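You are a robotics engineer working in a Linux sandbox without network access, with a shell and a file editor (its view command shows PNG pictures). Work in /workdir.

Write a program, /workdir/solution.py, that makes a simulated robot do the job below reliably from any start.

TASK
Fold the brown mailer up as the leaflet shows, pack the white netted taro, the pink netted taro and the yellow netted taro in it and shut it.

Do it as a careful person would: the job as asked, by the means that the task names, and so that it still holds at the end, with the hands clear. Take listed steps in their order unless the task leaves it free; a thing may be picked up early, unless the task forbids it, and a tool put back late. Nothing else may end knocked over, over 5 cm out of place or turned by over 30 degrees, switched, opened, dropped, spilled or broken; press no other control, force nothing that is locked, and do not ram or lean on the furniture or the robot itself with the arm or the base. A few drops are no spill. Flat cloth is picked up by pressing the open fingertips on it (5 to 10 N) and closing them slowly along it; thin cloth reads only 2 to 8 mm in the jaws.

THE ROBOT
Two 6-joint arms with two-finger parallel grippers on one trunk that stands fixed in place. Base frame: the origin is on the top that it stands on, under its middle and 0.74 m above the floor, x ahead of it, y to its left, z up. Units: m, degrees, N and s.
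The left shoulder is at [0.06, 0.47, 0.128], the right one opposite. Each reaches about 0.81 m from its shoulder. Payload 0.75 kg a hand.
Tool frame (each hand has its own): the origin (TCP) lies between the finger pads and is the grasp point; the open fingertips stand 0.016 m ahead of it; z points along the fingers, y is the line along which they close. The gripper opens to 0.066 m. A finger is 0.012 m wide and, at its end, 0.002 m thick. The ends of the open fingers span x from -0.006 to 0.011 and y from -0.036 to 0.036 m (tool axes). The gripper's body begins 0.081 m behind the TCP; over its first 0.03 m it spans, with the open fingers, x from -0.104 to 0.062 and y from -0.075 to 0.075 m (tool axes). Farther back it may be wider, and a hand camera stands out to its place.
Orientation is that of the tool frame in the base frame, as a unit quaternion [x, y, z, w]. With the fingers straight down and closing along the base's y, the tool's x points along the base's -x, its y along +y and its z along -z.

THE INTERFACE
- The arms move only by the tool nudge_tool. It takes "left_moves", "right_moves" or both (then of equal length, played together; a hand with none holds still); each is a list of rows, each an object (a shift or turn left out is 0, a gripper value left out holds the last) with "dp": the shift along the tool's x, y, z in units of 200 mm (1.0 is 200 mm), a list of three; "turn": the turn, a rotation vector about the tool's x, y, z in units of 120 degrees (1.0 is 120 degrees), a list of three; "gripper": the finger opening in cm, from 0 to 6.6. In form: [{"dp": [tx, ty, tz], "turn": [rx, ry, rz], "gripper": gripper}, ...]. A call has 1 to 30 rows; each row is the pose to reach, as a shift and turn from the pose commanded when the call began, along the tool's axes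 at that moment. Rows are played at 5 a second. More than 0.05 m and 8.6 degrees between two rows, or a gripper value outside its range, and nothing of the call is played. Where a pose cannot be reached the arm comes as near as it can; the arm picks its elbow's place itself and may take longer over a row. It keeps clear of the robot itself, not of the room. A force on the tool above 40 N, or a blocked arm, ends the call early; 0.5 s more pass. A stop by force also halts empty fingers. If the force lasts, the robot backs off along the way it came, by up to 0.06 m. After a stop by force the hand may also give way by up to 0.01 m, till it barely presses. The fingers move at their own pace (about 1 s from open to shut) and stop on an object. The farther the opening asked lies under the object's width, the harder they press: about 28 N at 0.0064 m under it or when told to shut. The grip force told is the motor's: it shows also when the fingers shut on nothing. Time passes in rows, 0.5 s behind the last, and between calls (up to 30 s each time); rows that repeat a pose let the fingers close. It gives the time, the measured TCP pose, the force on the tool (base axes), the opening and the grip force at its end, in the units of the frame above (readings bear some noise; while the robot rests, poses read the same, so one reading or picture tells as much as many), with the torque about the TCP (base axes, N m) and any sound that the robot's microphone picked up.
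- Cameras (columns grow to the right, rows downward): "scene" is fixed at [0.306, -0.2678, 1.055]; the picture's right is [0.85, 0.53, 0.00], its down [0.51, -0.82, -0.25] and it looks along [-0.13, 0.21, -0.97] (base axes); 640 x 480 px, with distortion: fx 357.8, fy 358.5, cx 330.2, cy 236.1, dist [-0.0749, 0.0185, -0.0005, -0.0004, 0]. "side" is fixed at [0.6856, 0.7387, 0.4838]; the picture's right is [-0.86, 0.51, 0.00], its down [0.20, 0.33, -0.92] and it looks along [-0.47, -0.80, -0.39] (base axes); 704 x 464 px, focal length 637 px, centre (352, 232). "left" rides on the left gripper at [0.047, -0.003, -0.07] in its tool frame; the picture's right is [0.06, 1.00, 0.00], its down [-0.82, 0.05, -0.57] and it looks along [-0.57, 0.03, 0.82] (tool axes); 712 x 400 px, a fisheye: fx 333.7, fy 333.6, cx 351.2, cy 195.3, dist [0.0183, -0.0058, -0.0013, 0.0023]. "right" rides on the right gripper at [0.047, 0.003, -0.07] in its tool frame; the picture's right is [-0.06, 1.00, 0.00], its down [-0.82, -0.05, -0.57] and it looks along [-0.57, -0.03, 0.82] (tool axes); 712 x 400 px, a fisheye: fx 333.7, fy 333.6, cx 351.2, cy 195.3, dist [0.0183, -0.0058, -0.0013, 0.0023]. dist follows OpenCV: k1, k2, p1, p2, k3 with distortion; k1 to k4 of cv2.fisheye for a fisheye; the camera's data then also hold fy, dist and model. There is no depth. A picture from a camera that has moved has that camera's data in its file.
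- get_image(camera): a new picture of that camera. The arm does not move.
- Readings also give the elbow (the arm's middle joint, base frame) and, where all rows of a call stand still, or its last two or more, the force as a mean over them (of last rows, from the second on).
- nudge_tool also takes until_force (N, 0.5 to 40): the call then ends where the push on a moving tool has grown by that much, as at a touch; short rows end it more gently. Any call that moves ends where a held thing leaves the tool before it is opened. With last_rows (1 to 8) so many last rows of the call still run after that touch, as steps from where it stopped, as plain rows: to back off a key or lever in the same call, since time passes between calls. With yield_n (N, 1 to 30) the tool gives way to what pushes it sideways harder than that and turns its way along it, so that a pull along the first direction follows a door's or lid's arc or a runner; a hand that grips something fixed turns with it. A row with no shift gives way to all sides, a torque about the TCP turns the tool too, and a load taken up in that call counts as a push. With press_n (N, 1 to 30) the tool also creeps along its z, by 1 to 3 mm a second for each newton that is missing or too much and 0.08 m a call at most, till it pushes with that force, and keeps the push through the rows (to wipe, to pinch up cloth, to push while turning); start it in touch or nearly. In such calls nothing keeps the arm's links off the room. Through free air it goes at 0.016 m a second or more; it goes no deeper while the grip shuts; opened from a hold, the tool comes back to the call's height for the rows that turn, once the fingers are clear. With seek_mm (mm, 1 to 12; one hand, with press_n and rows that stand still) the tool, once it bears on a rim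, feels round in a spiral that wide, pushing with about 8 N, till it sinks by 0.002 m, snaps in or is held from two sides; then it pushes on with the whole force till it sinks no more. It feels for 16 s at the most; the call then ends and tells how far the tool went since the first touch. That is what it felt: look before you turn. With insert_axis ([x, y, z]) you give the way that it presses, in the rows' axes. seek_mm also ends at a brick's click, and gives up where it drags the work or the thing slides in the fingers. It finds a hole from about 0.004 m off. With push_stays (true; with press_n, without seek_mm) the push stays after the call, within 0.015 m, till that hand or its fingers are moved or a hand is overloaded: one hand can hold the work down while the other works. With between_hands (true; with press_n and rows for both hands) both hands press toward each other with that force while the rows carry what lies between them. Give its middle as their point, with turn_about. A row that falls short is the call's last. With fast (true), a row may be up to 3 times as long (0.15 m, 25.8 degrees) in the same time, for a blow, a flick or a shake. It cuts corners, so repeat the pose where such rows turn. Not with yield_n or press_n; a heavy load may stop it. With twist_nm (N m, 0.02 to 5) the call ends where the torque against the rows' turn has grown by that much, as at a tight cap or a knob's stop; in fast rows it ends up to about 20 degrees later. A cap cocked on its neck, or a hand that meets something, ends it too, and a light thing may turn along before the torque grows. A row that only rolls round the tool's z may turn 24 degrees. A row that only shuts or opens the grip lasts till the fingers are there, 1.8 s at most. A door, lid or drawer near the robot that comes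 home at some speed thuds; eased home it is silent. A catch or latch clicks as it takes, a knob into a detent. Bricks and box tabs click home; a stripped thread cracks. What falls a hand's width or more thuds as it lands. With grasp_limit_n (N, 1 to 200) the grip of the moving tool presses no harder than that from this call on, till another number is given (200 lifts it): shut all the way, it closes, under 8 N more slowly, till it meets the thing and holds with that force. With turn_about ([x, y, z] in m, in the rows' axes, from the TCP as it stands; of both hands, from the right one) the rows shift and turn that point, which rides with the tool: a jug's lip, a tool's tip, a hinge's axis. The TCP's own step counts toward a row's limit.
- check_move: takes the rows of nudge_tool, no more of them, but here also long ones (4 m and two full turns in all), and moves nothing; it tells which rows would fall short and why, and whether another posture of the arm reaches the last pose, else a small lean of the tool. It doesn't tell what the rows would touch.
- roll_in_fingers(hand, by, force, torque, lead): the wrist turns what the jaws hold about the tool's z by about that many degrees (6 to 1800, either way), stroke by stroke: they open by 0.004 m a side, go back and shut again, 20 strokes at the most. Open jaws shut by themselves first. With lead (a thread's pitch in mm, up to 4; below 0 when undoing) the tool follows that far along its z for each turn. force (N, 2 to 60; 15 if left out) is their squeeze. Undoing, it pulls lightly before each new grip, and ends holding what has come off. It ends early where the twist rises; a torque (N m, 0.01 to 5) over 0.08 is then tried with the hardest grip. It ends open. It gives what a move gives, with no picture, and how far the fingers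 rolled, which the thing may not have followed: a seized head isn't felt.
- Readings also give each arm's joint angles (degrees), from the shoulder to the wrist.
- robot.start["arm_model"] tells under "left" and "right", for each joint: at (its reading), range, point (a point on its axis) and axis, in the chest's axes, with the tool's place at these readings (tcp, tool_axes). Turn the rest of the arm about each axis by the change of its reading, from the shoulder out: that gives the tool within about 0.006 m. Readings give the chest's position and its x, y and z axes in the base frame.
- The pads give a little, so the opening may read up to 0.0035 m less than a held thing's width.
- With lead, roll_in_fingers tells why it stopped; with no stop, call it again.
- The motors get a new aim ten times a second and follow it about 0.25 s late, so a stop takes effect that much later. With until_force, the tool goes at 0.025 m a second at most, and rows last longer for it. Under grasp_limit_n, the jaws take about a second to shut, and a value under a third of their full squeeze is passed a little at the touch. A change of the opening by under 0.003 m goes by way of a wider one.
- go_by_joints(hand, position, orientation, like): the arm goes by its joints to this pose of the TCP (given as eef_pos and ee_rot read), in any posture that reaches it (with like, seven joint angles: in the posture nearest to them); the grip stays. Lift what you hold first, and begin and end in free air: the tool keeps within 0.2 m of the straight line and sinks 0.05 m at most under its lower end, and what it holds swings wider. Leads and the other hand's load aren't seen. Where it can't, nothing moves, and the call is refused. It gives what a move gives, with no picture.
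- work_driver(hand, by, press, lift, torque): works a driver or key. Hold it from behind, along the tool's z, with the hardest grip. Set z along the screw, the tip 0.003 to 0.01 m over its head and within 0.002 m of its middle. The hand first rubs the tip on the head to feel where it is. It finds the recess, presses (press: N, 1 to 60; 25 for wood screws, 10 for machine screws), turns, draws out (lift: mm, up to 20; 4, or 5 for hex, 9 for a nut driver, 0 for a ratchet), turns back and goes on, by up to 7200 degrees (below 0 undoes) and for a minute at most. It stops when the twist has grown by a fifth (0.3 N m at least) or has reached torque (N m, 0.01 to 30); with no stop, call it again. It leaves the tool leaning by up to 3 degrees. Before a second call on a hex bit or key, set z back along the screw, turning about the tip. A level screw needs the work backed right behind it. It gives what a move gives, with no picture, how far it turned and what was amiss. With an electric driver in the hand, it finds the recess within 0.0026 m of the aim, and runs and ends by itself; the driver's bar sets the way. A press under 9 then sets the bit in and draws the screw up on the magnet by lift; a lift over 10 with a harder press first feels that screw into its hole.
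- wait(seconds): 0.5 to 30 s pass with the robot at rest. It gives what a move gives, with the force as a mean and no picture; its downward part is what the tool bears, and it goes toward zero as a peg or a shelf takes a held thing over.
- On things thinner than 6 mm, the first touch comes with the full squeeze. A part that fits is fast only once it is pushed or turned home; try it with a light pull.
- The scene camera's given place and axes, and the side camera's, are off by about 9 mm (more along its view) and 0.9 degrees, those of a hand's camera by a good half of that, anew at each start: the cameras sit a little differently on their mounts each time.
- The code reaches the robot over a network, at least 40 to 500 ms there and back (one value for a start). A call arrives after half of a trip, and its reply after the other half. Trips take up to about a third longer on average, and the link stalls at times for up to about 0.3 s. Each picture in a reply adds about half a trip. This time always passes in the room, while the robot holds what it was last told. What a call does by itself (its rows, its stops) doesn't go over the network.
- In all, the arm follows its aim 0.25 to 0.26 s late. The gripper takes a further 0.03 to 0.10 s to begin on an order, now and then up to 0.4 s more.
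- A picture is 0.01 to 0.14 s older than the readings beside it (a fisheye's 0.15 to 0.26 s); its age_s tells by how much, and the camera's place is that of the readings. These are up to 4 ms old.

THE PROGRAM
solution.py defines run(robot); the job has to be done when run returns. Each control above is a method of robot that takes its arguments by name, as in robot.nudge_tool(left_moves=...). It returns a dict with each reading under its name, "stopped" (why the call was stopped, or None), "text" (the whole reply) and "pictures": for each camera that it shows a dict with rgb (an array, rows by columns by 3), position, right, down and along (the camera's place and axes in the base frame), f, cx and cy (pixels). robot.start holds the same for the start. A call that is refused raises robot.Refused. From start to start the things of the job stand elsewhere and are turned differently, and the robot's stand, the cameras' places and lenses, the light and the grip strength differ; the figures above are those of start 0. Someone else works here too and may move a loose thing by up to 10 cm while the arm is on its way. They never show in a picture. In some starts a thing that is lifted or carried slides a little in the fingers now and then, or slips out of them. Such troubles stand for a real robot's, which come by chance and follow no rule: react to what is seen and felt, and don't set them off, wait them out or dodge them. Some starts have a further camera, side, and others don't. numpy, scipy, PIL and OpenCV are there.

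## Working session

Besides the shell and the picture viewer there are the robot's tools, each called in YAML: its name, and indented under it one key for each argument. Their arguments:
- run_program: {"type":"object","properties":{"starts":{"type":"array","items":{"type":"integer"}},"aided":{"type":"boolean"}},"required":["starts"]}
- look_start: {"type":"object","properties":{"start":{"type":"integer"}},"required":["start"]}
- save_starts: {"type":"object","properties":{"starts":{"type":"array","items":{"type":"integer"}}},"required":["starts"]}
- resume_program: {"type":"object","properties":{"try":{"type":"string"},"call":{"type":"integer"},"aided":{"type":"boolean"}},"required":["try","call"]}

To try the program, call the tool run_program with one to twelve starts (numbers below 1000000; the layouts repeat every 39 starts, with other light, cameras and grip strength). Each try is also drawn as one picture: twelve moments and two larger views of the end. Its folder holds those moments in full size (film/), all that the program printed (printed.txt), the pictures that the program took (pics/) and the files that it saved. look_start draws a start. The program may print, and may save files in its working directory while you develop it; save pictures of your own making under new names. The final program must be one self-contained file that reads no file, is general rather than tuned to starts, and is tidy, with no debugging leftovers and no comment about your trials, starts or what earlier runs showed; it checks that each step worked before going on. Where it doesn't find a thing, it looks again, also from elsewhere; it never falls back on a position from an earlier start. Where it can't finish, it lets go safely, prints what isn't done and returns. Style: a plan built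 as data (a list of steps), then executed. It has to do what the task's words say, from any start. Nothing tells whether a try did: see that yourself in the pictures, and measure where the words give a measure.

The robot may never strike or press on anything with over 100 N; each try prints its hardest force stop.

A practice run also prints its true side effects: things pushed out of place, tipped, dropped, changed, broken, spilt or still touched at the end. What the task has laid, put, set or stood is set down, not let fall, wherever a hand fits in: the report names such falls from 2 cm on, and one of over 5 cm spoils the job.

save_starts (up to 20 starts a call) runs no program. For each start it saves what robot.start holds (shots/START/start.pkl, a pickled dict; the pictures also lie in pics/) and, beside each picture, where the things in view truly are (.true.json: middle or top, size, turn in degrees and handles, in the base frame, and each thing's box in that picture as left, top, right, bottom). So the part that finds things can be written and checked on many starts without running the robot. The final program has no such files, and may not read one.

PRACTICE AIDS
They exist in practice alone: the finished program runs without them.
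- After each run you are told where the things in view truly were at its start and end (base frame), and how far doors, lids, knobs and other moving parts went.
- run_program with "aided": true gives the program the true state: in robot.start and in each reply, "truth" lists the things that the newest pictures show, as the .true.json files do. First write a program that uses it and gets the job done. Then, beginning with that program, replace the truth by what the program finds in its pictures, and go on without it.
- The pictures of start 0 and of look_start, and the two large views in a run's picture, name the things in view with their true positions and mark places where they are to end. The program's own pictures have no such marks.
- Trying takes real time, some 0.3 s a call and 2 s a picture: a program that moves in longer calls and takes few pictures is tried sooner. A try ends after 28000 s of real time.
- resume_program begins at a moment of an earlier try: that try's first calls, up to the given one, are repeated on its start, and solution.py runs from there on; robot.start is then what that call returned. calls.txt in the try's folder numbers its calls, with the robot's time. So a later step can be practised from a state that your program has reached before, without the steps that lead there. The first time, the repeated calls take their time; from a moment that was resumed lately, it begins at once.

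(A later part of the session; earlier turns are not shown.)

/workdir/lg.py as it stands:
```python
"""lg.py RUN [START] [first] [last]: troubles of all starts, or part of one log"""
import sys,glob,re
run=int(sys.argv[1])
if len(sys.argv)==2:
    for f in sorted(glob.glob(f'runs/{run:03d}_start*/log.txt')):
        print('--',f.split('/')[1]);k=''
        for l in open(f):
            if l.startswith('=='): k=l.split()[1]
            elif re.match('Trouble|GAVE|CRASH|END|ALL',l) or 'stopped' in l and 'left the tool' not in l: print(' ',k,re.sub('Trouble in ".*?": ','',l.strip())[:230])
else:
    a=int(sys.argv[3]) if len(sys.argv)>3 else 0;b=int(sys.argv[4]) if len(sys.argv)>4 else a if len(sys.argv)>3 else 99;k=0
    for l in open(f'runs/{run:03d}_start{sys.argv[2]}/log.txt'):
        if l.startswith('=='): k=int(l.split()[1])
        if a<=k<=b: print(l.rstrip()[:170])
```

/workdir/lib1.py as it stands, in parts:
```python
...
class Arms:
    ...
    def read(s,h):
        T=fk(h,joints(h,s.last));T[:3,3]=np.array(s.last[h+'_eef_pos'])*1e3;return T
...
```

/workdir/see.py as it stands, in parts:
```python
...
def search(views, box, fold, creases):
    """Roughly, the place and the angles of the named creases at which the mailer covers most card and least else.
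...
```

```bash
cd /workdir && for s in 4 2; do echo "#### $s"; python lg.py 051 $s 21 24; done; echo '#### 30'; python lg.py 051 30 24
```

```text
#### 4
== 21 fold in the right wing of the lid
[look (247 0 91) #749] d(1 1 0)
[wing #758] d(3 3 0) w-=142 |e(-0 -5 -2) F(-3 1 1) g0
[look (244 3 91) !w--7 #773] d(0 0 -0) w-=84
== 22 fold in the left wing of the lid
[look (244 2 91) !w--7 #784] d(1 -1 0)
[wing #793] d(-2 2 -1) w+=144 |e(-0 -5 -2) F(2 1 1) g0
[look (240 -1 90) !w--7 #808] d(0 -0 0) w+=86
== 23 bend the tuck flap
[tuck #819] d(0 11 -1) lid=6 tuck=94 |e(1 -4 -3) F(-1 -1 5) g2
[look (227 -1 91) !w--7 #831] d(0 -0 -0) lid=2 tuck=54
== 24 shut the lid
[look (240 3 91) !w--7 #851] d(0 -0 -0)
[over #858] d(3 -9 -2) lid=28 tuck=100 |e(5 1 7) F(-4 3 4) g53
[backed #865] d(3 -9 -2) |e(3 -1 -3) F(0 0 2) g0
[bend6 #887] d(3 -54 -4) lid=32 tuck=105 |e(-0 -3 1) F(-0 1 10) g44
[bend7 #890] d(3 -60 -7) lid=26 tuck=115 |e(0 1 -1) F(-10 6 8) g46
[bend8 #895] d(0 -66 -11) lid=16 tuck=112 |e(2 -2 5) F(-1 3 21) g51
[bend9 #900] d(-3 -66 -12) lid=6 tuck=108 |e(4 2 14) F(-10 8 38) g66
   #901 stopped stopped in row 2 (right hand): the force on the tool passed its limit at 47 N (the readings are from after the
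EXC Failed('a move was stopped: stopped in row 2 (right hand): t ['shut:1402', 'go:297']
Trouble in "shut the lid": a move was stopped: stopped in row 2 (right hand): the force on the tool passed its limit at 47 N (the readings are from after the stop); the c
[look (295 -16 79) !i-+8 !lid+4 !tuck+15 #923] d(1 -0 -0) lid=9 tuck=72
EXC Failed('a move was stopped: a hand is held back') ['shut:1371', 'centre:913', 'hold_front:894', 'pinch:859']
Trouble in "shut the lid": a move was stopped: a hand is held back
   #927 stopped stopped in row 1 (right hand): the force on the tool passed its limit at 46 N (the readings are from after the
[look (290 33 83) !w--9 #940] d(-0 0 0) lid=14 tuck=77
EXC Failed('a move was stopped: a hand is held back') ['shut:1371', 'centre:913', 'hold_front:894', 'pinch:859']
Trouble in "shut the lid": a move was stopped: a hand is held back
#### 2
== 21 fold in the right wing of the lid
[look (245 -1 89) !o++39 !i++35 !t++30 #757] d(-0 -0 -0)
[look (247 0 90) !o++39 !i++35 !t++30 #768] d(-0 -0 -0)
[wing #775] d(3 -0 0) w-=142 |e(-0 -5 -1) F(-3 1 1) g0
[look (244 3 90) !o++40 !i++35 !t++30 #790] d(-0 -0 -0) w-=85
== 22 fold in the left wing of the lid
[look (243 5 90) !o++40 !i++35 !t++30 #802] d(1 -0 0)
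EXC Failed('a move was stopped: a hand is held back') ['fold_wing:1344', 'go:297']
Trouble in "fold in the left wing of the lid": a move was stopped: a hand is held back
[look (243 -13 89) !o++42 !i++35 !t++30 #831] d(-0 -1 -0) o+=48
[look (247 -2 90) !o++42 !i++35 !t++30 #851] d(0 -1 0)
[look (247 -2 89) !o++42 !i++35 !t++30 #862] d(0 0 0)
[wing #870] d(-5 1 -1) t1 w+=141 |e(0 -5 -2) F(3 1 0) g0
[look (244 -6 88) !o++40 !i++34 !t++29 #885] d(-1 -1 -0) w+=84
== 23 bend the tuck flap
[tuck #896] d(1 13 -1) lid=10 tuck=89 |e(2 -2 -2) F(-1 -0 2) g2
[look (232 -5 89) !o++40 !i++33 !t++29 #908] d(0 -1 -0) lid=2 tuck=51
== 24 shut the lid
[look (244 -0 89) !o++40 !i++33 !t++29 #925] d(-0 -1 -0)
[over #932] d(4 -25 -2) fe+=87 o+=52 lid=14 i+=69 t+=51 w+=82 tuck=118 |e(5 6 9) F(-5 4 4) g52
   #933 stopped stopped in row 3 (right hand): the held thing left the tool; the commanded pose is now the measured one
[backed #937] d(8 -54 4) fe+=85 lid=-2 i+=62 t+=55 tuck=69 |e(-1 -0 -0) F(5 2 2) g0
[bend6 #959] d(2 -67 -3) front=88 fe+=97 o+=57 lid=23 i+=98 t+=21 be+=95 w+=76 tuck=130 |e(4 5 4) F(7 2 37) g45
[bend7 #964] d(-3 -69 -3) fe+=100 i+=95 t+=25 w+=72 tuck=121 |e(-2 -2 0) F(11 -6 28) g48
   #966 stopped stopped in row 1 (right hand): the force on the tool passed its limit at 44 N (the readings are from after the
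EXC Failed('a move was stopped: stopped in row 1 (right hand): t ['shut:1403', 'settle:318', 'go:297']
Trouble in "shut the lid": a move was stopped: stopped in row 1 (right hand): the force on the tool passed its limit at 44 N (the readings are from after the stop); the c
#### 30
== 24 shut the lid
[over #936] d(1 -2 -1) lid=35 tuck=91 |e(-0 -0 4) F(-5 1 1) g54
[backed #943] d(1 -2 -1) |e(2 2 -3) F(-1 1 2) g0
   #944 stopped stopped in row 3 (right hand): the held thing left the tool; the commanded pose is now the measured one
   #953 stopped stopped in row 2 (right hand): the held thing left the tool; the commanded pose is now the measured one
[bend6 #963] d(1 6 -1) w+=89 lid=71 tuck=105 |e(-1 -0 -0) F(-9 5 1) g43
[bend7 #968] d(1 1 -2) tuck=99 |e(-1 -1 -0) F(6 -3 1) g45
[bend8 #973] d(3 -7 -5) |e(1 2 2) F(0 0 -2) g51
[bend9 #977] d(3 -8 -5) lid=82 tuck=95 |e(1 1 -1) F(-7 4 1) g66
[bend10 #982] d(2 -12 -6) lid=88 tuck=91 |e(-0 3 -2) F(8 -3 -0) g66
```

```bash
cd /workdir && for s in 0 8 9 12 29; do echo "#### $s"; python lg.py 051 $s 23 24; done; echo '#### 3'; python lg.py 051 3 10
```

```text
#### 0
== 23 bend the tuck flap
[tuck #745] d(-0 19 -1) lid=10 tuck=88 |e(-0 -2 -2) F(0 -0 2) g2
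[look (228 2 90) #757] d(0 0 0) lid=1 tuck=50
== 24 shut the lid
[look (243 1 90) #777] d(0 0 0)
[over #784] d(1 1 -0) w+=87 lid=38 tuck=82 |e(1 -3 4) F(-6 4 1) g53
[backed #791] d(1 1 -0) |e(-1 -1 0) F(3 2 1) g0
   #793 stopped stopped in row 1 (right hand): the held thing left the tool; the commanded pose is now the measured one
   #806 stopped stopped in row 1 (right hand): the held thing left the tool; the commanded pose is now the measured one
[bend6 #813] d(-0 5 -2) lid=70 tuck=105 w-=89 |e(-1 -1 -1) F(-8 5 2) g44
[bend7 #818] d(-1 -1 -4) lid=73 tuck=99 |e(-1 -2 -1) F(11 -8 -0) g44
[bend8 #823] d(1 -4 -4) lid=76 |e(1 -2 0) F(-1 1 4) g50
[bend9 #826] d(2 -6 -4) lid=81 tuck=96 |e(-1 -0 -1) F(0 1 -1) g64
[bend10 #831] d(2 -7 -5) lid=87 tuck=92 |e(1 4 -0) F(-0 -0 -3) g66
[pressed #834] d(3 -7 -5) lid=91 tuck=88 |e(2 2 6) F(3 -2 4) g66
[look (250 3 85) !lid-5 !w--12 #848] d(-1 0 0)
ALL DONE
END {'fe+': 90, 'o+': 90, 't+': 92, 'i+': 88, 'front': 85, 'be+': 90, 'back': 91, 'fe-': 90, 'w+': 89, 'o-': 90, 'lid': 91, 'i-': 87, 't-': 92, 'tuck': 88, 'be-': 90, 'w-
#### 8
== 23 bend the tuck flap
[tuck #825] d(1 13 -1) lid=9 tuck=91 |e(1 -4 -2) F(-0 -1 3) g2
[look (227 -4 89) #837] d(-1 -0 0) lid=1 tuck=52
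== 24 shut the lid
[look (243 2 90) #857] d(-0 -0 -0)
[over #863] d(0 -2 0) lid=34 tuck=89 |e(1 1 6) F(-7 4 1) g53
[backed #870] d(0 -1 -0) tuck=85 |e(0 -1 -1) F(-0 -1 2) g0
[bend6 #892] d(-1 4 -2) lid=70 w-=89 tuck=112 |e(-0 1 0) F(-8 7 1) g41
[bend7 #895] d(-2 4 -2) tuck=100 |e(0 1 1) F(9 -5 2) g45
[bend8 #897] d(-2 4 -2) lid=76 |e(0 -0 1) F(8 -5 4) g49
[bend9 #901] d(-1 2 -3) lid=83 tuck=95 |e(-1 0 -0) F(-1 1 -2) g64
[bend10 #906] d(-1 3 -2) lid=88 tuck=91 |e(-1 -3 -1) F(1 -1 -2) g66
[pressed #909] d(-1 3 -2) lid=91 tuck=88 |e(0 -2 6) F(2 -2 2) g66
[look (240 1 87) !w+-13 !lid-5 #923] d(-0 -0 -0)
ALL DONE
END {'fe+': 90, 'front': 85, 'o+': 90, 't+': 92, 'i+': 87, 'be+': 90, 'fe-': 90, 'back': 91, 't-': 91, 'i-': 88, 'o-': 90, 'be-': 90, 'w+': 89, 'lid': 91, 'w-': 89, 'tuck
#### 9
== 23 bend the tuck flap
[tuck #809] d(-0 19 -1) lid=12 tuck=88 |e(1 -3 -4) F(-1 -1 3) g2
[look (233 3 89) #821] d(-0 1 -0) lid=1 tuck=50
== 24 shut the lid
[over #826] d(-0 1 -0) w-=87 lid=36 w+=87 tuck=83 |e(1 -1 6) F(-5 2 3) g54
[backed #830] d(-0 1 -0) |e(-0 -0 0) F(5 1 0) g0
   #839 stopped stopped in row 2 (right hand): the held thing left the tool; the commanded pose is now the measured one
[bend6 #848] d(-2 6 -2) lid=70 tuck=105 |e(-0 -1 0) F(-9 5 2) g43
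[bend7 #853] d(-2 6 -2) tuck=100 |e(1 1 0) F(10 -5 2) g45
[bend8 #857] d(-2 6 -2) lid=77 |e(-0 -1 -0) F(-3 2 2) g50
[bend9 #862] d(-1 3 -2) lid=83 tuck=94 |e(0 -3 2) F(7 -4 -2) g64
[bend10 #867] d(-1 4 -2) lid=89 tuck=90 |e(1 2 -0) F(3 -1 -1) g66
#### 12
== 23 bend the tuck flap
[tuck #852] d(0 17 -0) lid=11 tuck=90 |e(0 -1 -3) F(-0 -1 2) g2
[look (242 3 91) #864] d(0 0 -0) lid=1 tuck=51
== 24 shut the lid
[over #871] d(0 -0 -0) back=91 lid=37 tuck=81 |e(1 -3 6) F(-7 3 2) g54
[backed #878] d(0 -0 -0) |e(0 1 -2) F(-1 -0 1) g0
[bend6 #892] d(-0 3 -1) w-=89 lid=71 tuck=106 |e(-0 -1 -1) F(-5 2 1) g42
[bend7 #896] d(0 -0 -2) tuck=100 |e(-1 -1 0) F(4 -2 -1) g45
[bend8 #899] d(0 -0 -2) front=85 lid=76 |e(-0 -1 -1) F(0 -1 4) g49
[bend9 #904] d(0 -2 -3) lid=82 tuck=96 |e(-1 -2 -1) F(5 -3 0) g66
[bend10 #909] d(0 -2 -3) lid=89 tuck=90 |e(2 -1 3) F(5 -3 -1) g66
[pressed #912] d(0 -2 -3) |e(-1 0 7) F(2 -1 1) g66
[look (244 3 88) !lid-5 #926] d(-0 -0 0)
ALL DONE
END {'front': 85, 'fe+': 90, 'fe-': 90, 'o+': 90, 't+': 90, 'o-': 90, 'i+': 89, 'back': 91, 'i-': 88, 'be+': 90, 't-': 92, 'be-': 90, 'w-': 89, 'w+': 89, 'lid': 91, 'tuck
#### 29
== 23 bend the tuck flap
[tuck #843] d(1 24 -0) t1 lid=12 tuck=86 |e(1 -2 -4) F(-1 -0 2) g2
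[look (227 10 91) #855] d(-0 0 0) lid=2 tuck=49
== 24 shut the lid
[look (242 2 90) #875] d(-0 -0 0)
[over #882] d(-0 1 -0) w+=87 lid=38 tuck=82 w-=87 |e(0 -2 3) F(-7 2 1) g53
[backed #889] d(-0 1 -0) |e(0 0 0) F(5 2 2) g0
   #890 stopped stopped in row 3 (right hand): the held thing left the tool; the commanded pose is now the measured one
[bend6 #910] d(0 5 -0) lid=72 tuck=105 |e(-0 -1 -1) F(3 -7 4) g41
[bend7 #915] d(0 5 -1) tuck=99 |e(-0 0 -1) F(-9 9 2) g46
[bend8 #920] d(1 -1 -1) lid=80 tuck=96 |e(-0 -0 0) F(6 -4 -1) g49
[bend9 #923] d(1 -1 -1) |e(-1 0 0) F(-3 2 2) g66
[bend10 #927] d(1 -2 -1) lid=86 tuck=92 |e(-0 1 -1) F(8 -6 1) g66
[pressed #930] d(1 -2 -1) lid=91 tuck=88 |e(-0 1 6) F(3 -1 2) g66
[look (244 3 89) !w+-11 !lid-5 !w--7 #944] d(-0 0 0)
ALL DONE
END {'fe-': 90, 'front': 85, 'o-': 90, 't-': 88, 'i-': 92, 'fe+': 90, 'i+': 87, 'be-': 90, 'back': 91, 't+': 92, 'o+': 90, 'be+': 90, 'w+': 89, 'lid': 91, 'tuck': 88, 'w-
#### 3
== 10 fold up the back wall
[tipped #287] d(-1 0 0) t9 o-=6 be-=4 |e(1 -0 2) F(7 -6 0) g2
[under #296] d(-5 -0 2) t5 front=91 be+=21 o-=1 |e(4 -2 -4) F(6 1 1) g66 |e(-4 -3 -1) F(-7 5 0) g2
EXC Failed('forced') ['raise_back:1177', 'half:1589']
Trouble in "fold up the back wall": forced
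[look (362 -6 92) !front+16 !back-23 #328] d(-0 3 0) t23 front=80 be+=13 back=24
[tipped #339] d(-5 -5 -1) t21 front=70 o-=4 |e(-0 0 1) F(7 -7 -1) g2
[under #348] d(-2 -4 1) t19 be+=34 o-=1 |e(2 0 -1) F(6 1 1) g66 |e(-1 -0 -2) F(-9 6 -0) g2
EXC Failed('forced') ['raise_back:1177', 'half:1589']
Trouble in "fold up the back wall": forced
[look (362 -9 90) !front+29 !back-30 #379] d(-0 7 -0) t30 be+=12 back=31
[tipped #390] d(-5 -4 -1) t21 o-=5 |e(1 0 1) F(7 -7 -1) g2
[under #399] d(-2 -5 0) t20 be+=24 o-=1 |e(2 -1 -2) F(6 1 1) g66 |e(-0 -0 -1) F(-7 5 -0) g2
EXC Failed('forced') ['raise_back:1177', 'half:1589']
Trouble in "fold up the back wall": forced
[look (366 0 92) !front+29 !back-34 #427] d(-0 10 0) t35 be+=12 back=35
[tipped #435] d(-2 -5 -1) t21 o-=5 |e(1 -1 1) F(7 -7 -0) g2
[under #444] d(-0 -5 0) t20 be+=20 o-=1 |e(2 -1 -1) F(7 1 1) g66 |e(-1 -1 -2) F(-7 6 -1) g2
EXC Failed('forced') ['raise_back:1177', 'half:1589']
Trouble in "fold up the back wall": forced
[look (367 3 92) !front+30 !back-34 #473] d(-0 10 -0) t35 be+=12
GAVE UP 10
END {'fe+': -8, 'o+': 0, 't+': 0, 'front': 70, 'i+': 0, 'be+': 12, 'back': 35, 'fe-': -8, 'w+': 0, 'o-': 0, 'lid': -1, 'i-': 1, 't-': 1, 'be-': 1, 'tuck': 0, 'w-': 1} ['(
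```

```bash
cd /workdir && echo '#### 2'; python lg.py 051 2 10; python lg.py 051 2 16 20 | cut -c1-150;  echo '#### 4'; python lg.py 051 4 16 20 | cut -c1-150
```

```text
#### 2
== 10 fold up the back wall
[tipped #288] d(0 -2 -1) t7 t-=3 o-=3 |e(2 -1 2) F(6 -5 2) g2
[under #297] d(-6 -7 1) front=88 be+=30 |e(3 3 -4) F(9 4 2) g66 |e(-6 -7 -0) F(-9 3 2) g2
EXC Failed('a move was stopped: a hand is held back') ['raise_back:1177', 'pinch_flat_ear:1166', 'settle:318', 'go:297']
Trouble in "fold up the back wall": a move was stopped: a hand is held back
[look (327 15 91) !be+-14 #322] d(-1 -1 -0) front=79 be+=18
[tipped #330] d(-0 -1 -1) t8 front=88 |e(2 1 3) F(8 -5 1) g2
[under #339] d(-4 -3 0) be+=38 |e(1 -0 -2) F(5 1 2) g66 |e(-3 -2 -1) F(-8 5 1) g2
[pinched #348] d(0 -1 -1) t1 be+=44 |e(-0 -0 0) F(0 -0 3) g2 |e(0 -1 -0) F(2 -1 2) g2
[over #361] d(-1 -11 3) front=85 be-=-29 back=148 be+=-32 |e(-2 2 1) F(1 3 6) g3
[look (249 4 91) #374] d(-0 -0 -0) be-=-14 back=88 be+=-6
== 16 roll over and lock the right side wall
[look (245 3 90) !be--9 #531] d(-1 -1 -0) back=89
[under #536] d(5 3 0) t7 |e(-1 -1 -2) F(-4 4 1) g0
[top #542] d(-0 -1 1) fe-=89 i-=26 t-=91 o-=89 be-=90 |e(-2 1 -3) F(0 0 4) g34
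[dwelt #545] d(-5 -2 0) i-=60 t-=95 |e(-3 1 -0) F(2 0 0) g35
[rolled #547] d(-1 -2 1) i-=94 t-=76 |e(4 -1 3) F(5 -2 4) g17
EXC Failed('forced') ['roll_side:1275', 'once:1583']
Trouble in "roll over and lock the right side wall": forced
   #553 heard: click, click
[look (245 3 89) #569] d(-0 -1 -0) i-=99 t-=80
== 17 roll over and lock the left side wall
[look (247 5 89) #581] d(0 -0 -0)
[under #586] d(-6 -2 -1) t8 |e(2 -2 -1) F(4 4 0) g0
[top #592] d(-3 -4 -2) t1 fe+=89 o+=88 i+=8 t+=95 be+=89 |e(1 1 1) F(-3 -2 2) g34
[dwelt #595] d(-1 -5 -1) i+=57 t+=98 |e(0 1 0) F(-2 -0 0) g35
[rolled #597] d(-0 -4 -1) i+=86 t+=82 |e(-6 1 5) F(-7 -4 4) g19
EXC Failed('forced') ['roll_side:1275', 'once:1583']
Trouble in "roll over and lock the left side wall": forced
[look (249 6 89) !t++14 #619] d(-1 -1 0) i+=100 t+=73
== 18 pack the white taro
   white 0.89 err(0 1 1)
   white 0.86 err(0 1 1)
[gripped 0 #633] d(-1 -1 0) |e(-3 1 -1) F(-1 0 4) g38
[look (249 6 89) !t++14 #638] d(-0 -0 -0)
[down #644] d(-0 -0 -0) |e(-0 1 -1) F(-3 1 3) g38
   white 0.96 err(3 1 -4)
[look (252 6 88) !t++14 #658] d(-1 -1 -0)
== 19 pack the pink taro
   pink 0.94 err(1 1 10)
   pink 0.94 err(1 1 10)
[gripped 0 #672] d(-1 -1 -0) |e(-1 1 -1) F(-4 1 0) g38
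[look (252 5 88) !t++14 #677] d(-1 -1 -0)
[down #685] d(-1 -0 -0) |e(2 1 1) F(2 -1 2) g38
   pink 0.98 err(4 2 10)
[look (252 6 88) !t++14 #699] d(-1 -1 -0)
== 20 pack the yellow taro
   yellow 0.97 err(2 -1 -1)
   yellow 0.97 err(2 1 5)
[gripped 0 #713] d(-1 -1 -0) |e(-0 1 1) F(-2 -2 0) g42
[look (252 5 88) !t++14 #718] d(-1 -1 0)
[down #726] d(-1 -1 0) |e(-0 -1 1) F(-1 -1 3) g42
   yellow 0.99 err(5 0 -3)
[look (255 13 88) !o++39 !i++35 !t++29 #740] d(-0 -0 -0) fe+=85 o+=51 i+=58 t+=58 be+=86
#### 4
== 16 roll over and lock the right side wall
[look (250 -6 92) #466] d(0 0 -0) back=90
[under #474] d(6 -0 0) t9 |e(-2 1 -3) F(-4 3 2) g0
[top #480] d(0 -3 0) front=86 fe-=90 i-=15 t-=96 o-=90 be-=90 |e(-1 0 -2) F(1 -1 4) g34
[dwelt #483] d(-2 -3 0) i-=53 |e(-1 3 0) F(2 -1 0) g35
[rolled #485] d(-1 -3 1) i-=93 t-=76 |e(4 2 4) F(3 -1 7) g18
   #486 stopped stopped in row 1 (right hand): the held thing left the tool; the commanded pose is now the measured one
   #487 heard: click, click
[squeezed #489] d(-1 -2 0) i-=99 t-=81 |e(-1 -0 -1) F(-1 0 -0) g9
[opened #493] d(-1 -2 0) |e(-0 -0 1) F(-5 3 0) g30
[seat #505] d(-1 -3 -0) i-=87 t-=94 |e(2 0 9) F(-1 2 17) g0
[look (252 -6 92) #522] d(0 0 -0)
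== 17 roll over and lock the left side wall
[look (252 -4 91) #534] d(1 0 -0)
[under #542] d(-7 2 0) t8 |e(1 -1 -1) F(3 1 0) g0
[top #548] d(-1 -3 -1) t1 fe+=89 o+=88 t+=97 i+=8 be+=89 |e(2 1 1) F(-3 -2 1) g34
[dwelt #551] d(1 -3 -0) i+=54 |e(-1 1 1) F(-3 -0 0) g35
[rolled #553] d(0 -3 -1) t+=75 i+=96 |e(-4 -0 5) F(-4 -1 6) g16
   #554 heard: click, click
   #554 stopped stopped in row 1 (left hand): the held thing left the tool; the commanded pose is now the measured one
[squeezed #557] d(-0 -3 -0) t+=82 |e(-0 -0 1) F(-1 -1 6) g8
[opened #561] d(-0 -3 0) |e(0 0 -1) F(-1 -0 2) g31
[seat #573] d(-0 -3 -0) o+=90 t+=94 i+=87 |e(-2 1 9) F(2 -0 16) g0
[look (255 -4 91) #590] d(0 -0 -0)
== 18 pack the white taro
   white 0.84 err(2 1 4)
   white 0.80 err(2 1 4)
[gripped 0 #607] d(0 -0 -0) |e(-0 1 0) F(-0 -1 1) g40
[look (255 -4 91) #612] d(1 -0 0)
[down #620] d(1 -0 0) |e(0 -0 2) F(1 1 5) g40
   white 0.91 err(2 0 2)
[look (257 -4 91) #634] d(0 -0 -0)
== 19 pack the pink taro
[look (245 -1 90) #654] d(0 -0 0)
   pink 0.95 err(0 2 7)
   pink 0.95 err(2 2 7)
[gripped 0 #669] d(0 -0 0) |e(1 0 2) F(-4 1 -0) g38
[look (245 -1 90) #674] d(1 -1 -0)
[down #682] d(1 -0 -0) |e(2 -2 2) F(-1 0 5) g38
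   pink 0.98 err(4 4 7)
[look (245 -1 90) #696] d(0 -0 0)
== 20 pack the yellow taro
   yellow 0.97 err(1 -0 0)
   yellow 0.97 err(1 -0 0)
[gripped 0 #713] d(1 -0 -0) |e(0 1 0) F(-3 -0 1) g41
[look (245 -1 90) #718] d(1 -0 0)
[down #725] d(1 -0 0) |e(-0 0 2) F(-1 0 5) g41
   yellow 0.99 err(2 1 -11)
[look (247 -1 90) #739] d(0 -1 -0)
```

```bash
cd /workdir && ls runs/051_start4/pics | grep png | tail -32 | tr '\n' ' '; cat mos.py; cat mo.py
```

```text
773_right.png 781_scene.png 783_right.png 792_scene.png 803_scene.png 805_left.png 807_right.png 816_scene.png 818_left.png 827_scene.png 838_scene.png 840_left.png 842_right.png 853_scene.png 861_scene.png 863_left.png 865_right.png 881_scene.png 883_left.png 885_right.png 892_scene.png 899_scene.png 921_scene.png 924_scene.png 929_scene.png 934_scene.png 953_scene.png 955_left.png 957_right.png 970_scene.png 972_left.png 974_right.png import numpy as np,cv2,pickle,sys
from dev import project
from fit0 import camof
out=pickle.load(open('fit0.pkl','rb'))
res=0.25
u,v=np.meshgrid(np.arange(0,245,res),np.arange(300,-130,-res))
acc=np.zeros(u.shape+(3,));ws=np.zeros(u.shape)
for s,h,l,cam,p,R,ng,no,sg,c,RB in out:
    if ng<140 or ng<0.72*no or sg[:3].max()>6e-4: continue
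    dark=cv2.morphologyEx((cam['rgb'].max(2)<85).astype(np.uint8),cv2.MORPH_OPEN,np.ones((11,11),np.uint8)); dark=cv2.dilate(dark,np.ones((9,9),np.uint8))
    for m in (1,-1):
        P=np.stack([m*u,v,u*0+3.1],-1)/1e3
        px=project(camof(cam,p,R),P).astype(np.float32)
        im=cv2.remap(cam['rgb'],px[...,0],px[...,1],cv2.INTER_CUBIC); ok=cv2.remap(1-dark,px[...,0],px[...,1],cv2.INTER_NEAREST)
        d=np.linalg.norm(P-p,axis=-1); w=ok*(p[2]/d**2)**4
        acc+=im*w[...,None];ws+=w
im=(acc/(ws[...,None]+1e-9)).astype(np.uint8)[...,::-1].copy()
cv2.imwrite('v/mos.png',im)
for a in range(0,245,10):
    for b in range(-130,300,10): cv2.circle(im,(int(a/res),int((300-b)/res)),2 if a%50==0 and b%50==0 else 1,(255,0,0),-1)
for a in range(0,245,20): cv2.putText(im,str(a),(int(a/res),15),0,0.5,(0,0,255))
for b in range(-120,300,20): cv2.putText(im,str(b),(0,int((300-b)/res)),0,0.5,(0,0,255))
cv2.imwrite('v/a.png',im)
import sys,glob,cv2,numpy as np,os
# montage of a run's own pictures: mo.py run [cols] [filter] [first] [last]
run=sorted(glob.glob(f'/workdir/runs/{int(sys.argv[1]):03d}_*'))[0]
cols=int(sys.argv[2]) if len(sys.argv)>2 else 2
flt=sys.argv[3] if len(sys.argv)>3 else ''
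fs=[f for f in sorted(glob.glob(run+'/pics/*.png')) if not os.path.basename(f).startswith('000') and any(k in os.path.basename(f) for k in flt.split(','))]
a=int(sys.argv[4]) if len(sys.argv)>4 else 0
b=int(sys.argv[5]) if len(sys.argv)>5 else 9999
fs=[f for f in fs if a<=int(os.path.basename(f).split('_')[0])<=b]
W=min(712,2000//cols);H=int(W*0.62)
ims=[]
for f in fs:
    im=cv2.imread(f); k=min(W/im.shape[1],H/im.shape[0]); im=cv2.resize(im,None,fx=k,fy=k,interpolation=cv2.INTER_AREA)
    o=np.zeros((H,W,3),np.uint8); o[:im.shape[0],:im.shape[1]]=im[:H,:W]; cv2.putText(o,os.path.basename(f)[:-4],(5,20),0,0.6,(0,255,255),2); ims.append(o)
while len(ims)%cols: ims.append(np.zeros((H,W,3),np.uint8))
cv2.imwrite('/workdir/v/a.png',np.vstack([np.hstack(ims[i:i+cols]) for i in range(0,len(ims),cols)]))
```

```bash
cd /workdir && cat > mo2.py <<'E'
import sys,cv2,numpy as np
# mo2.py RUN START cols name... ; name[:x,y,w,h]
d=f'/workdir/runs/{int(sys.argv[1]):03d}_start{sys.argv[2]}/pics/';cols=int(sys.argv[3]);W=min(760,1900//cols);H=int(W*.7);ims=[]
for n in sys.argv[4:]:
    n,*c=n.split(':');im=cv2.imread(d+n+'.png')
    if c: x,y,w,h=map(int,c[0].split(','));im=im[y:y+h,x:x+w]
    k=min(W/im.shape[1],H/im.shape[0]);im=cv2.resize(im,None,fx=k,fy=k,interpolation=cv2.INTER_CUBIC)
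    o=np.zeros((H,W,3),np.uint8);o[:im.shape[0],:im.shape[1]]=im[:H,:W];cv2.putText(o,n,(5,20),0,.6,(0,255,255),2);ims.append(o)
while len(ims)%cols: ims.append(np.zeros((H,W,3),np.uint8))
cv2.imwrite('/workdir/v/a.png',np.vstack([np.hstack(ims[i:i+cols]) for i in range(0,len(ims),cols)]))
E
python mo2.py 51 4 3 881_scene:220,140,200,150 883_left 885_right 892_scene:220,140,200,150 899_scene:220,140,200,150 921_scene:220,140,200,150 953_scene:220,140,200,150 955_left 957_right
```

```text
(no output)
```

View /workdir/v/a.png

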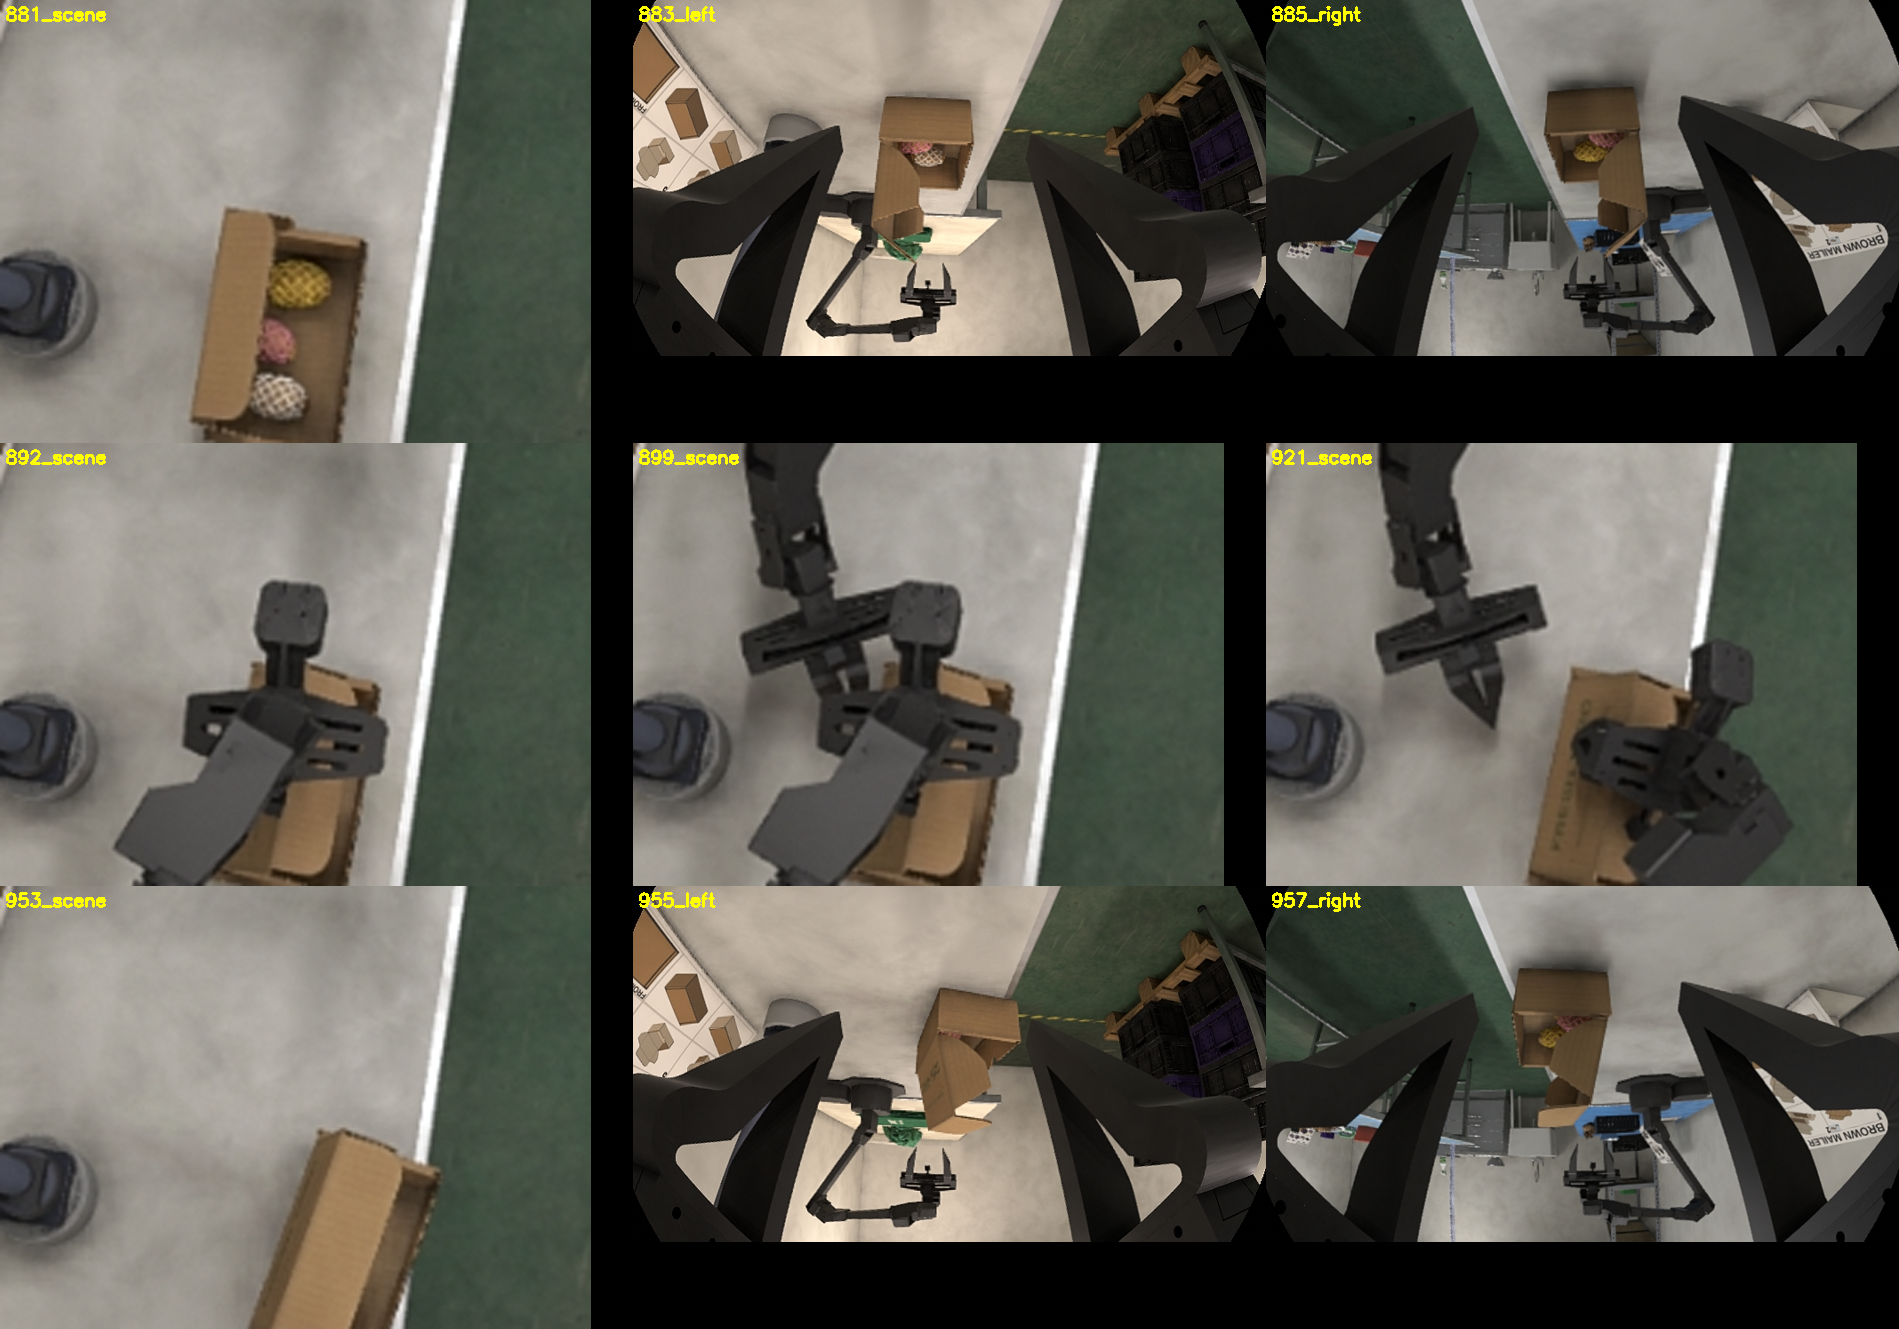

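```bash
cd /workdir && python - <<'E'
import glob,re
for f in sorted(glob.glob('runs/04[5-9]*/log.txt')+glob.glob('runs/05*/log.txt')):
    t=open(f).read()
    if '== 24' not in t: continue
    a,b=t.split('== 24',1)
    last=lambda k:(re.findall(r' '+re.escape(k)+r'=(-?\d+)',a) or ['?'])[-1]
    m=re.search(r'\[over[^\n]*',b);n=re.search(r'\[bend6[^\n]*',b)
    print(f[5:-8].ljust(12),'w',last('w+'),last('w-'),'t',last('t+'),last('t-'),'tuck',last('tuck'),m and re.sub(r'\[.*?\] ','',m[0])[:75],'||',n and re.sub(r'\[.*?\] ','',n[0])[:22])
E
cat model.py
```

```text
049_start1   w 84 84 t 87 80 tuck 44 d(-1 3 0) back=91 w+=88 lid=42 tuck=72 w-=88 |e(1 -5 3) F(-6 3 2) g54 || None
049_start16  w 84 85 t 79 89 tuck 46 d(-0 -1 -1) w+=88 back=91 lid=39 w-=88 tuck=80 |e(-0 -5 3) F(-5 2 1) g53 || None
049_start19  w 86 85 t 80 77 tuck 45 d(0 -0 -0) w-=88 lid=39 tuck=79 |e(-0 -3 4) F(-5 2 1) g53 || None
049_start6   w 85 84 t 85 79 tuck 43 d(-0 -0 -0) w+=88 lid=41 w-=88 tuck=76 |e(-0 -6 3) F(-7 4 2) g53 || None
049_start7   w 84 86 t 80 87 tuck 44 d(-1 4 0) lid=39 w+=88 tuck=77 |e(-0 -1 6) F(-6 2 3) g53 || None
050_start2   w 83 86 t 88 93 tuck 56 d(-1 -1 -1) back=91 lid=36 w+=87 tuck=86 |e(1 1 4) F(-5 2 2) g56 || d(-2 6 -3) tuck=102 |e
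050_start21  w 86 85 t 86 80 tuck 51 d(-0 0 -0) lid=36 tuck=82 |e(1 -1 5) F(-8 3 2) g54 || d(1 5 -2) w+=89 lid=71
050_start25  w 84 84 t 90 85 tuck 52 d(0 -0 -0) w-=87 lid=37 tuck=82 w+=87 |e(1 -2 5) F(-7 3 3) g53 || d(-2 4 -1) lid=71 tuck
050_start29  w 85 84 t 87 79 tuck 50 d(-1 1 -0) back=91 w+=88 lid=40 tuck=80 w-=88 |e(-1 -4 1) F(-4 2 2) g53 || d(-3 6 -2) lid=72 tuck
050_start3   w 87 82 t 91 89 tuck 52 d(1 -0 -0) lid=36 tuck=85 w-=87 |e(1 -1 5) F(4 -2 3) g53 || d(-1 4 -2) lid=70 |e(-
050_start32  w 86 86 t 94 89 tuck 49 d(-2 6 -0) lid=42 tuck=74 |e(-0 -1 1) F(-6 2 1) g64 || d(-3 -1 -3) lid=68 tuc
050_start4   w 86 86 t 90 87 tuck 49 d(0 -0 -0) lid=37 tuck=82 |e(0 -3 5) F(-4 2 2) g54 || d(-2 2 -1) lid=70 tuck
050_start5   w 82 85 t 91 88 tuck 52 d(3 -6 -1) back=91 w+=84 lid=30 tuck=93 |e(6 2 9) F(-4 3 4) g54 || d(0 7 -1) lid=73 |e(1 
051_start0   w 84 85 t 92 90 tuck 50 d(1 1 -0) w+=87 lid=38 tuck=82 |e(1 -3 4) F(-6 4 1) g53 || d(-0 5 -2) lid=70 tuck
051_start10  w 85 84 t 92 79 tuck 51 d(0 0 0) w-=87 lid=36 tuck=83 |e(-1 -1 6) F(-6 2 2) g53 || None
051_start11  w 85 84 t 94 90 tuck 51 None || None
051_start12  w 86 86 t 92 92 tuck 51 d(0 -0 -0) back=91 lid=37 tuck=81 |e(1 -3 6) F(-7 3 2) g54 || d(-0 3 -1) w-=89 lid=7
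051_start2   w 84 85 t 58 80 tuck 51 d(4 -25 -2) fe+=87 o+=52 lid=14 i+=69 t+=51 w+=82 tuck=118 |e(5 6 9) F(-5 4 || d(2 -67 -3) front=88 f
051_start21  w 86 85 t 93 92 tuck 51 None || None
051_start29  w 84 83 t 92 87 tuck 49 d(-0 1 -0) w+=87 lid=38 tuck=82 w-=87 |e(0 -2 3) F(-7 2 1) g53 || d(0 5 -0) lid=72 tuck=
051_start30  w 86 87 t 91 94 tuck 54 d(1 -2 -1) lid=35 tuck=91 |e(-0 -0 4) F(-5 1 1) g54 || d(1 6 -1) w+=89 lid=71
051_start4   w 86 84 t 94 94 tuck 54 d(3 -9 -2) lid=28 tuck=100 |e(5 1 7) F(-4 3 4) g53 || d(3 -54 -4) lid=32 tuc
051_start8   w 87 85 t 94 92 tuck 52 d(0 -2 0) lid=34 tuck=89 |e(1 1 6) F(-7 4 1) g53 || d(-1 4 -2) lid=70 w-=8
051_start9   w 84 83 t 88 90 tuck 50 d(-0 1 -0) w-=87 lid=36 w+=87 tuck=83 |e(1 -1 6) F(-5 2 3) g54 || d(-2 6 -2) lid=70 tuck


# ---------------------------------------------------------------- the mailer
# Its frame has u toward the left arm, v toward the lid and z up. Panels are laid out on the flat blank.

def both(half):
    return half + [(-u, v) for u, v in half[::-1]]


def sided(name, parent, hinge, outline):
    """A panel and its mirror image."""
    return {(name, s): (parent if isinstance(parent, str) else (parent[0], s), (hinge * s, 0, 1.5), (0, -s, 0),
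                        [(u * s, v) for u, v in outline][::s]) for s in (1, -1)}


EAR = [(95, 59), (143, 59), (147.8, 64.5), (147.8, 101.2), (123, 115.4), (95, 117.3)]
PANELS = {      # name: parent, a point of the crease, its axis, outline (anticlockwise)
    'floor': (None, None, None, both([(98.3, -56.5), (98.3, 56.5)])),
    'front': ('floor', (0, -56.5, 1.5), (-1, 0, 0), both([(3.5, -109), (8.5, -114), (10, -119), (95, -119), (95, -56.5)])),
    'back': ('floor', (0, 56.5, 1.5), (1, 0, 0), both([(95, 56.5), (95, 119.7)])),
    'lid': ('back', (0, 119.7, 1.5), (1, 0, 0), both([(87, 119.7), (87, 230)])),
    'tuck': ('lid', (0, 230, 1.5), (1, 0, 0), both([(82.4, 230), (82.4, 267), (79.4, 277), (72, 284.1), (62, 287)])),
    **sided('front ear', 'front', 95, [(u, -v) for u, v in EAR[::-1]]),
    **sided('back ear', 'back', 95, EAR),
    **sided('wing', 'lid', 87, [(87, 122), (100, 125.5), (111.8, 132.3), (121.7, 141.3), (131.5, 153.4), (141.5, 168.7),
                                (141.5, 204), (89, 223), (87, 223)]),
    **sided('outer', 'floor', 98.3, [(98.3, -57.6), (161.2, -57.6), (161.2, 57.6), (98.3, 57.6)]),
    **sided('top', ('outer',), 161.2, [(161.2, -53.7), (168.2, -53.4), (168.2, 53.4), (161.2, 53.7)]),
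    **sided('inner', ('top',), 168.2, [(168.2, -53.4), (229.6, -50.3), (229.6, -39.5), (232.1, -38), (232.1, -19.5),
                                       (229.6, -18.5), (229.6, 18.5), (232.1, 19.5), (232.1, 38), (229.6, 39.5),
                                       (229.6, 50.3), (168.2, 53.4)]),
}


def panel_poses(fold):
    """For the angles of the creases, what takes each panel from the flat blank to its place."""
    out = {}
    for name, (parent, point, axis, _) in PANELS.items():
        out[name] = out[parent] @ about(point, axis, fold.get(name, 0)) if parent else np.eye(4)
    return out
```

```bash
cd /workdir && for s in 0 30 4 21 29 8 9 10 11 12; do echo "# $s"; python lg.py 051 $s 10 | grep -E 'under|pinched|over|EXC' | cut -c1-130; done; grep -n "settle" solution.py | sed -n 1,12p; sed -n 1160,1168p runs/051_start2/solution.py
```

```text
# 0
[under #224] d(-5 0 1) t8 front=95 be+=15 o-=1 |e(2 0 -2) F(5 1 1) g66 |e(-3 -2 -3) F(-8 6 -0) g2
[pinched #233] d(5 1 -1) t2 front=86 be+=43 |e(1 -1 -1) F(-4 -3 3) g2 |e(2 1 2) F(10 -4 -0) g2
[over #246] d(5 -5 4) t1 be+=-34 back=149 be-=-30 |e(-3 2 -0) F(1 2 4) g2
# 30
[under #259] d(-3 -0 1) t11 be+=12 front=98 |e(2 2 -3) F(5 1 0) g66 |e(-1 -2 -3) F(-8 5 -0) g2
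[pinched #267] d(5 1 -1) t3 be+=42 front=90 |e(-0 -2 3) F(-5 -3 -5) g2 |e(1 1 0) F(8 -6 -1) g2
[over #280] d(8 -10 6) be+=-32 front=85 back=147 be-=-27 |e(-2 2 -1) F(-1 3 4) g2
# 4
[under #295] d(-9 -7 1) t7 front=96 o-=1 be+=12 |e(4 -0 -5) F(8 3 2) g66 |e(-6 -7 -3) F(-11 3 -1) g2
[pinched #305] d(-5 -0 -1) t1 front=88 be+=43 |e(-1 -1 2) F(-2 -1 0) g2 |e(-5 -1 -1) F(-3 4 3) g2
[over #318] d(-6 -12 5) be-=-28 be+=-30 back=148 |e(-5 3 4) F(1 4 9) g3
# 21
[under #280] d(-9 -7 1) t8 front=98 be+=10 o-=1 |e(5 1 -5) F(10 2 1) g66 |e(-6 -7 -3) F(-8 3 1) g3
[pinched #291] d(1 3 -0) t3 front=90 be+=44 |e(-0 -0 1) F(-0 -1 -1) g2 |e(2 2 1) F(-1 3 -1) g2
[over #304] d(1 -10 2) be+=-33 back=148 be-=-28 |e(-2 1 -0) F(0 3 4) g2
# 29
[under #316] d(-5 -7 2) t2 front=92 o-=1 be+=25 |e(4 0 -3) F(9 3 1) g66 |e(-5 -8 0) F(-9 4 0) g2
[pinched #325] d(-2 -1 -1) front=87 be+=44 |e(-2 1 -1) F(4 1 2) g2 |e(-3 -1 -0) F(8 -5 -0) g2
[over #338] d(-4 -3 3) t1 be-=-35 back=150 be+=-34 |e(-4 3 3) F(2 4 10) g2
# 8
[under #258] d(-8 -7 1) front=90 be+=30 o-=1 |e(3 1 -4) F(8 2 2) g66 |e(-6 -7 1) F(-9 2 2) g3
[pinched #267] d(3 8 1) t3 be+=44 back=-3 |e(-0 -3 2) F(-0 -1 -6) g2 |e(4 5 1) F(-0 4 7) g2
[over #280] d(1 -16 3) t3 front=86 be+=-33 back=147 be-=-27 |e(-3 1 0) F(-0 2 5) g2
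# 9
[under #258] d(-9 -6 2) t3 front=92 o-=1 be+=26 |e(4 2 -3) F(10 3 2) g66 |e(-7 -6 -2) F(-8 4 0) g2
[pinched #268] d(1 -1 0) t1 front=88 be+=44 |e(-1 -1 1) F(-3 -1 -0) g2 |e(1 -1 1) F(0 2 -1) g2
[over #281] d(1 -13 4) t1 back=148 be-=-28 be+=-32 |e(-2 0 1) F(-0 3 4) g2
# 10
[under #279] d(-2 2 3) t7 front=94 o-=1 be+=18 |e(3 -2 -2) F(6 1 -1) g66 |e(-1 -2 -1) F(-8 5 0) g2
[pinched #287] d(3 1 0) t1 front=86 be+=43 |e(1 -1 0) F(-1 -3 3) g2 |e(1 -1 1) F(-3 6 0) g2
[over #300] d(-1 -9 3) be-=-28 back=148 be+=-31 |e(-4 2 1) F(1 2 5) g3
# 11
[under #287] d(-5 1 2) be+=34 o-=1 |e(2 -0 -2) F(7 1 2) g66 |e(-2 -1 -1) F(-8 6 -1) g2
[pinched #294] d(1 3 1) t1 be+=44 |e(-0 -0 1) F(0 -1 2) g2 |e(2 2 -0) F(-6 6 0) g2
[over #307] d(-4 -15 4) t1 be+=-32 back=148 be-=-28 |e(-4 3 1) F(1 3 4) g2
# 12
[under #279] d(-8 -5 1) t5 front=94 o-=1 be+=20 |e(4 2 -5) F(8 2 2) g66 |e(-5 -5 -2) F(-9 3 1) g3
[pinched #288] d(-1 -1 -0) t1 front=88 be+=44 |e(-1 -2 1) F(4 -1 1) g2 |e(-0 -1 1) F(8 -5 -0) g2
[over #301] d(-3 -7 3) t2 back=150 be+=-35 be-=-34 |e(-3 4 2) F(1 4 6) g2
313:    def settle(self, *hands, within=0.8):
860:        self.arms.settle(hand)
990:        arms.settle(hand)
1024:        arms.settle(hand)
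1096:        arms.settle(*HANDS)
1119:        arms.settle(hand)
1159:        arms.settle('left')
1164:        arms.settle('right')
1166:        arms.settle(*HANDS, within=2)
1222:        arms.settle(hand)
1261:        arms.settle(hand)
1266:        arms.settle(hand, within=2)
        arms.go({'left': [under(128, 10)]}, step=10)
        arms.go({'right': [self.upright_grip(88)]}, turn=2)
        arms.go({'left': [under(120, 16), grip(0, 45, low=33)]}, step=5)
        self.trace('under', *HANDS)
        arms.settle('right')
        arms.go({'left': [(grip(0), 8)]}, step=3)
        arms.settle(*HANDS, within=2)
        self.grip_card('left')
```

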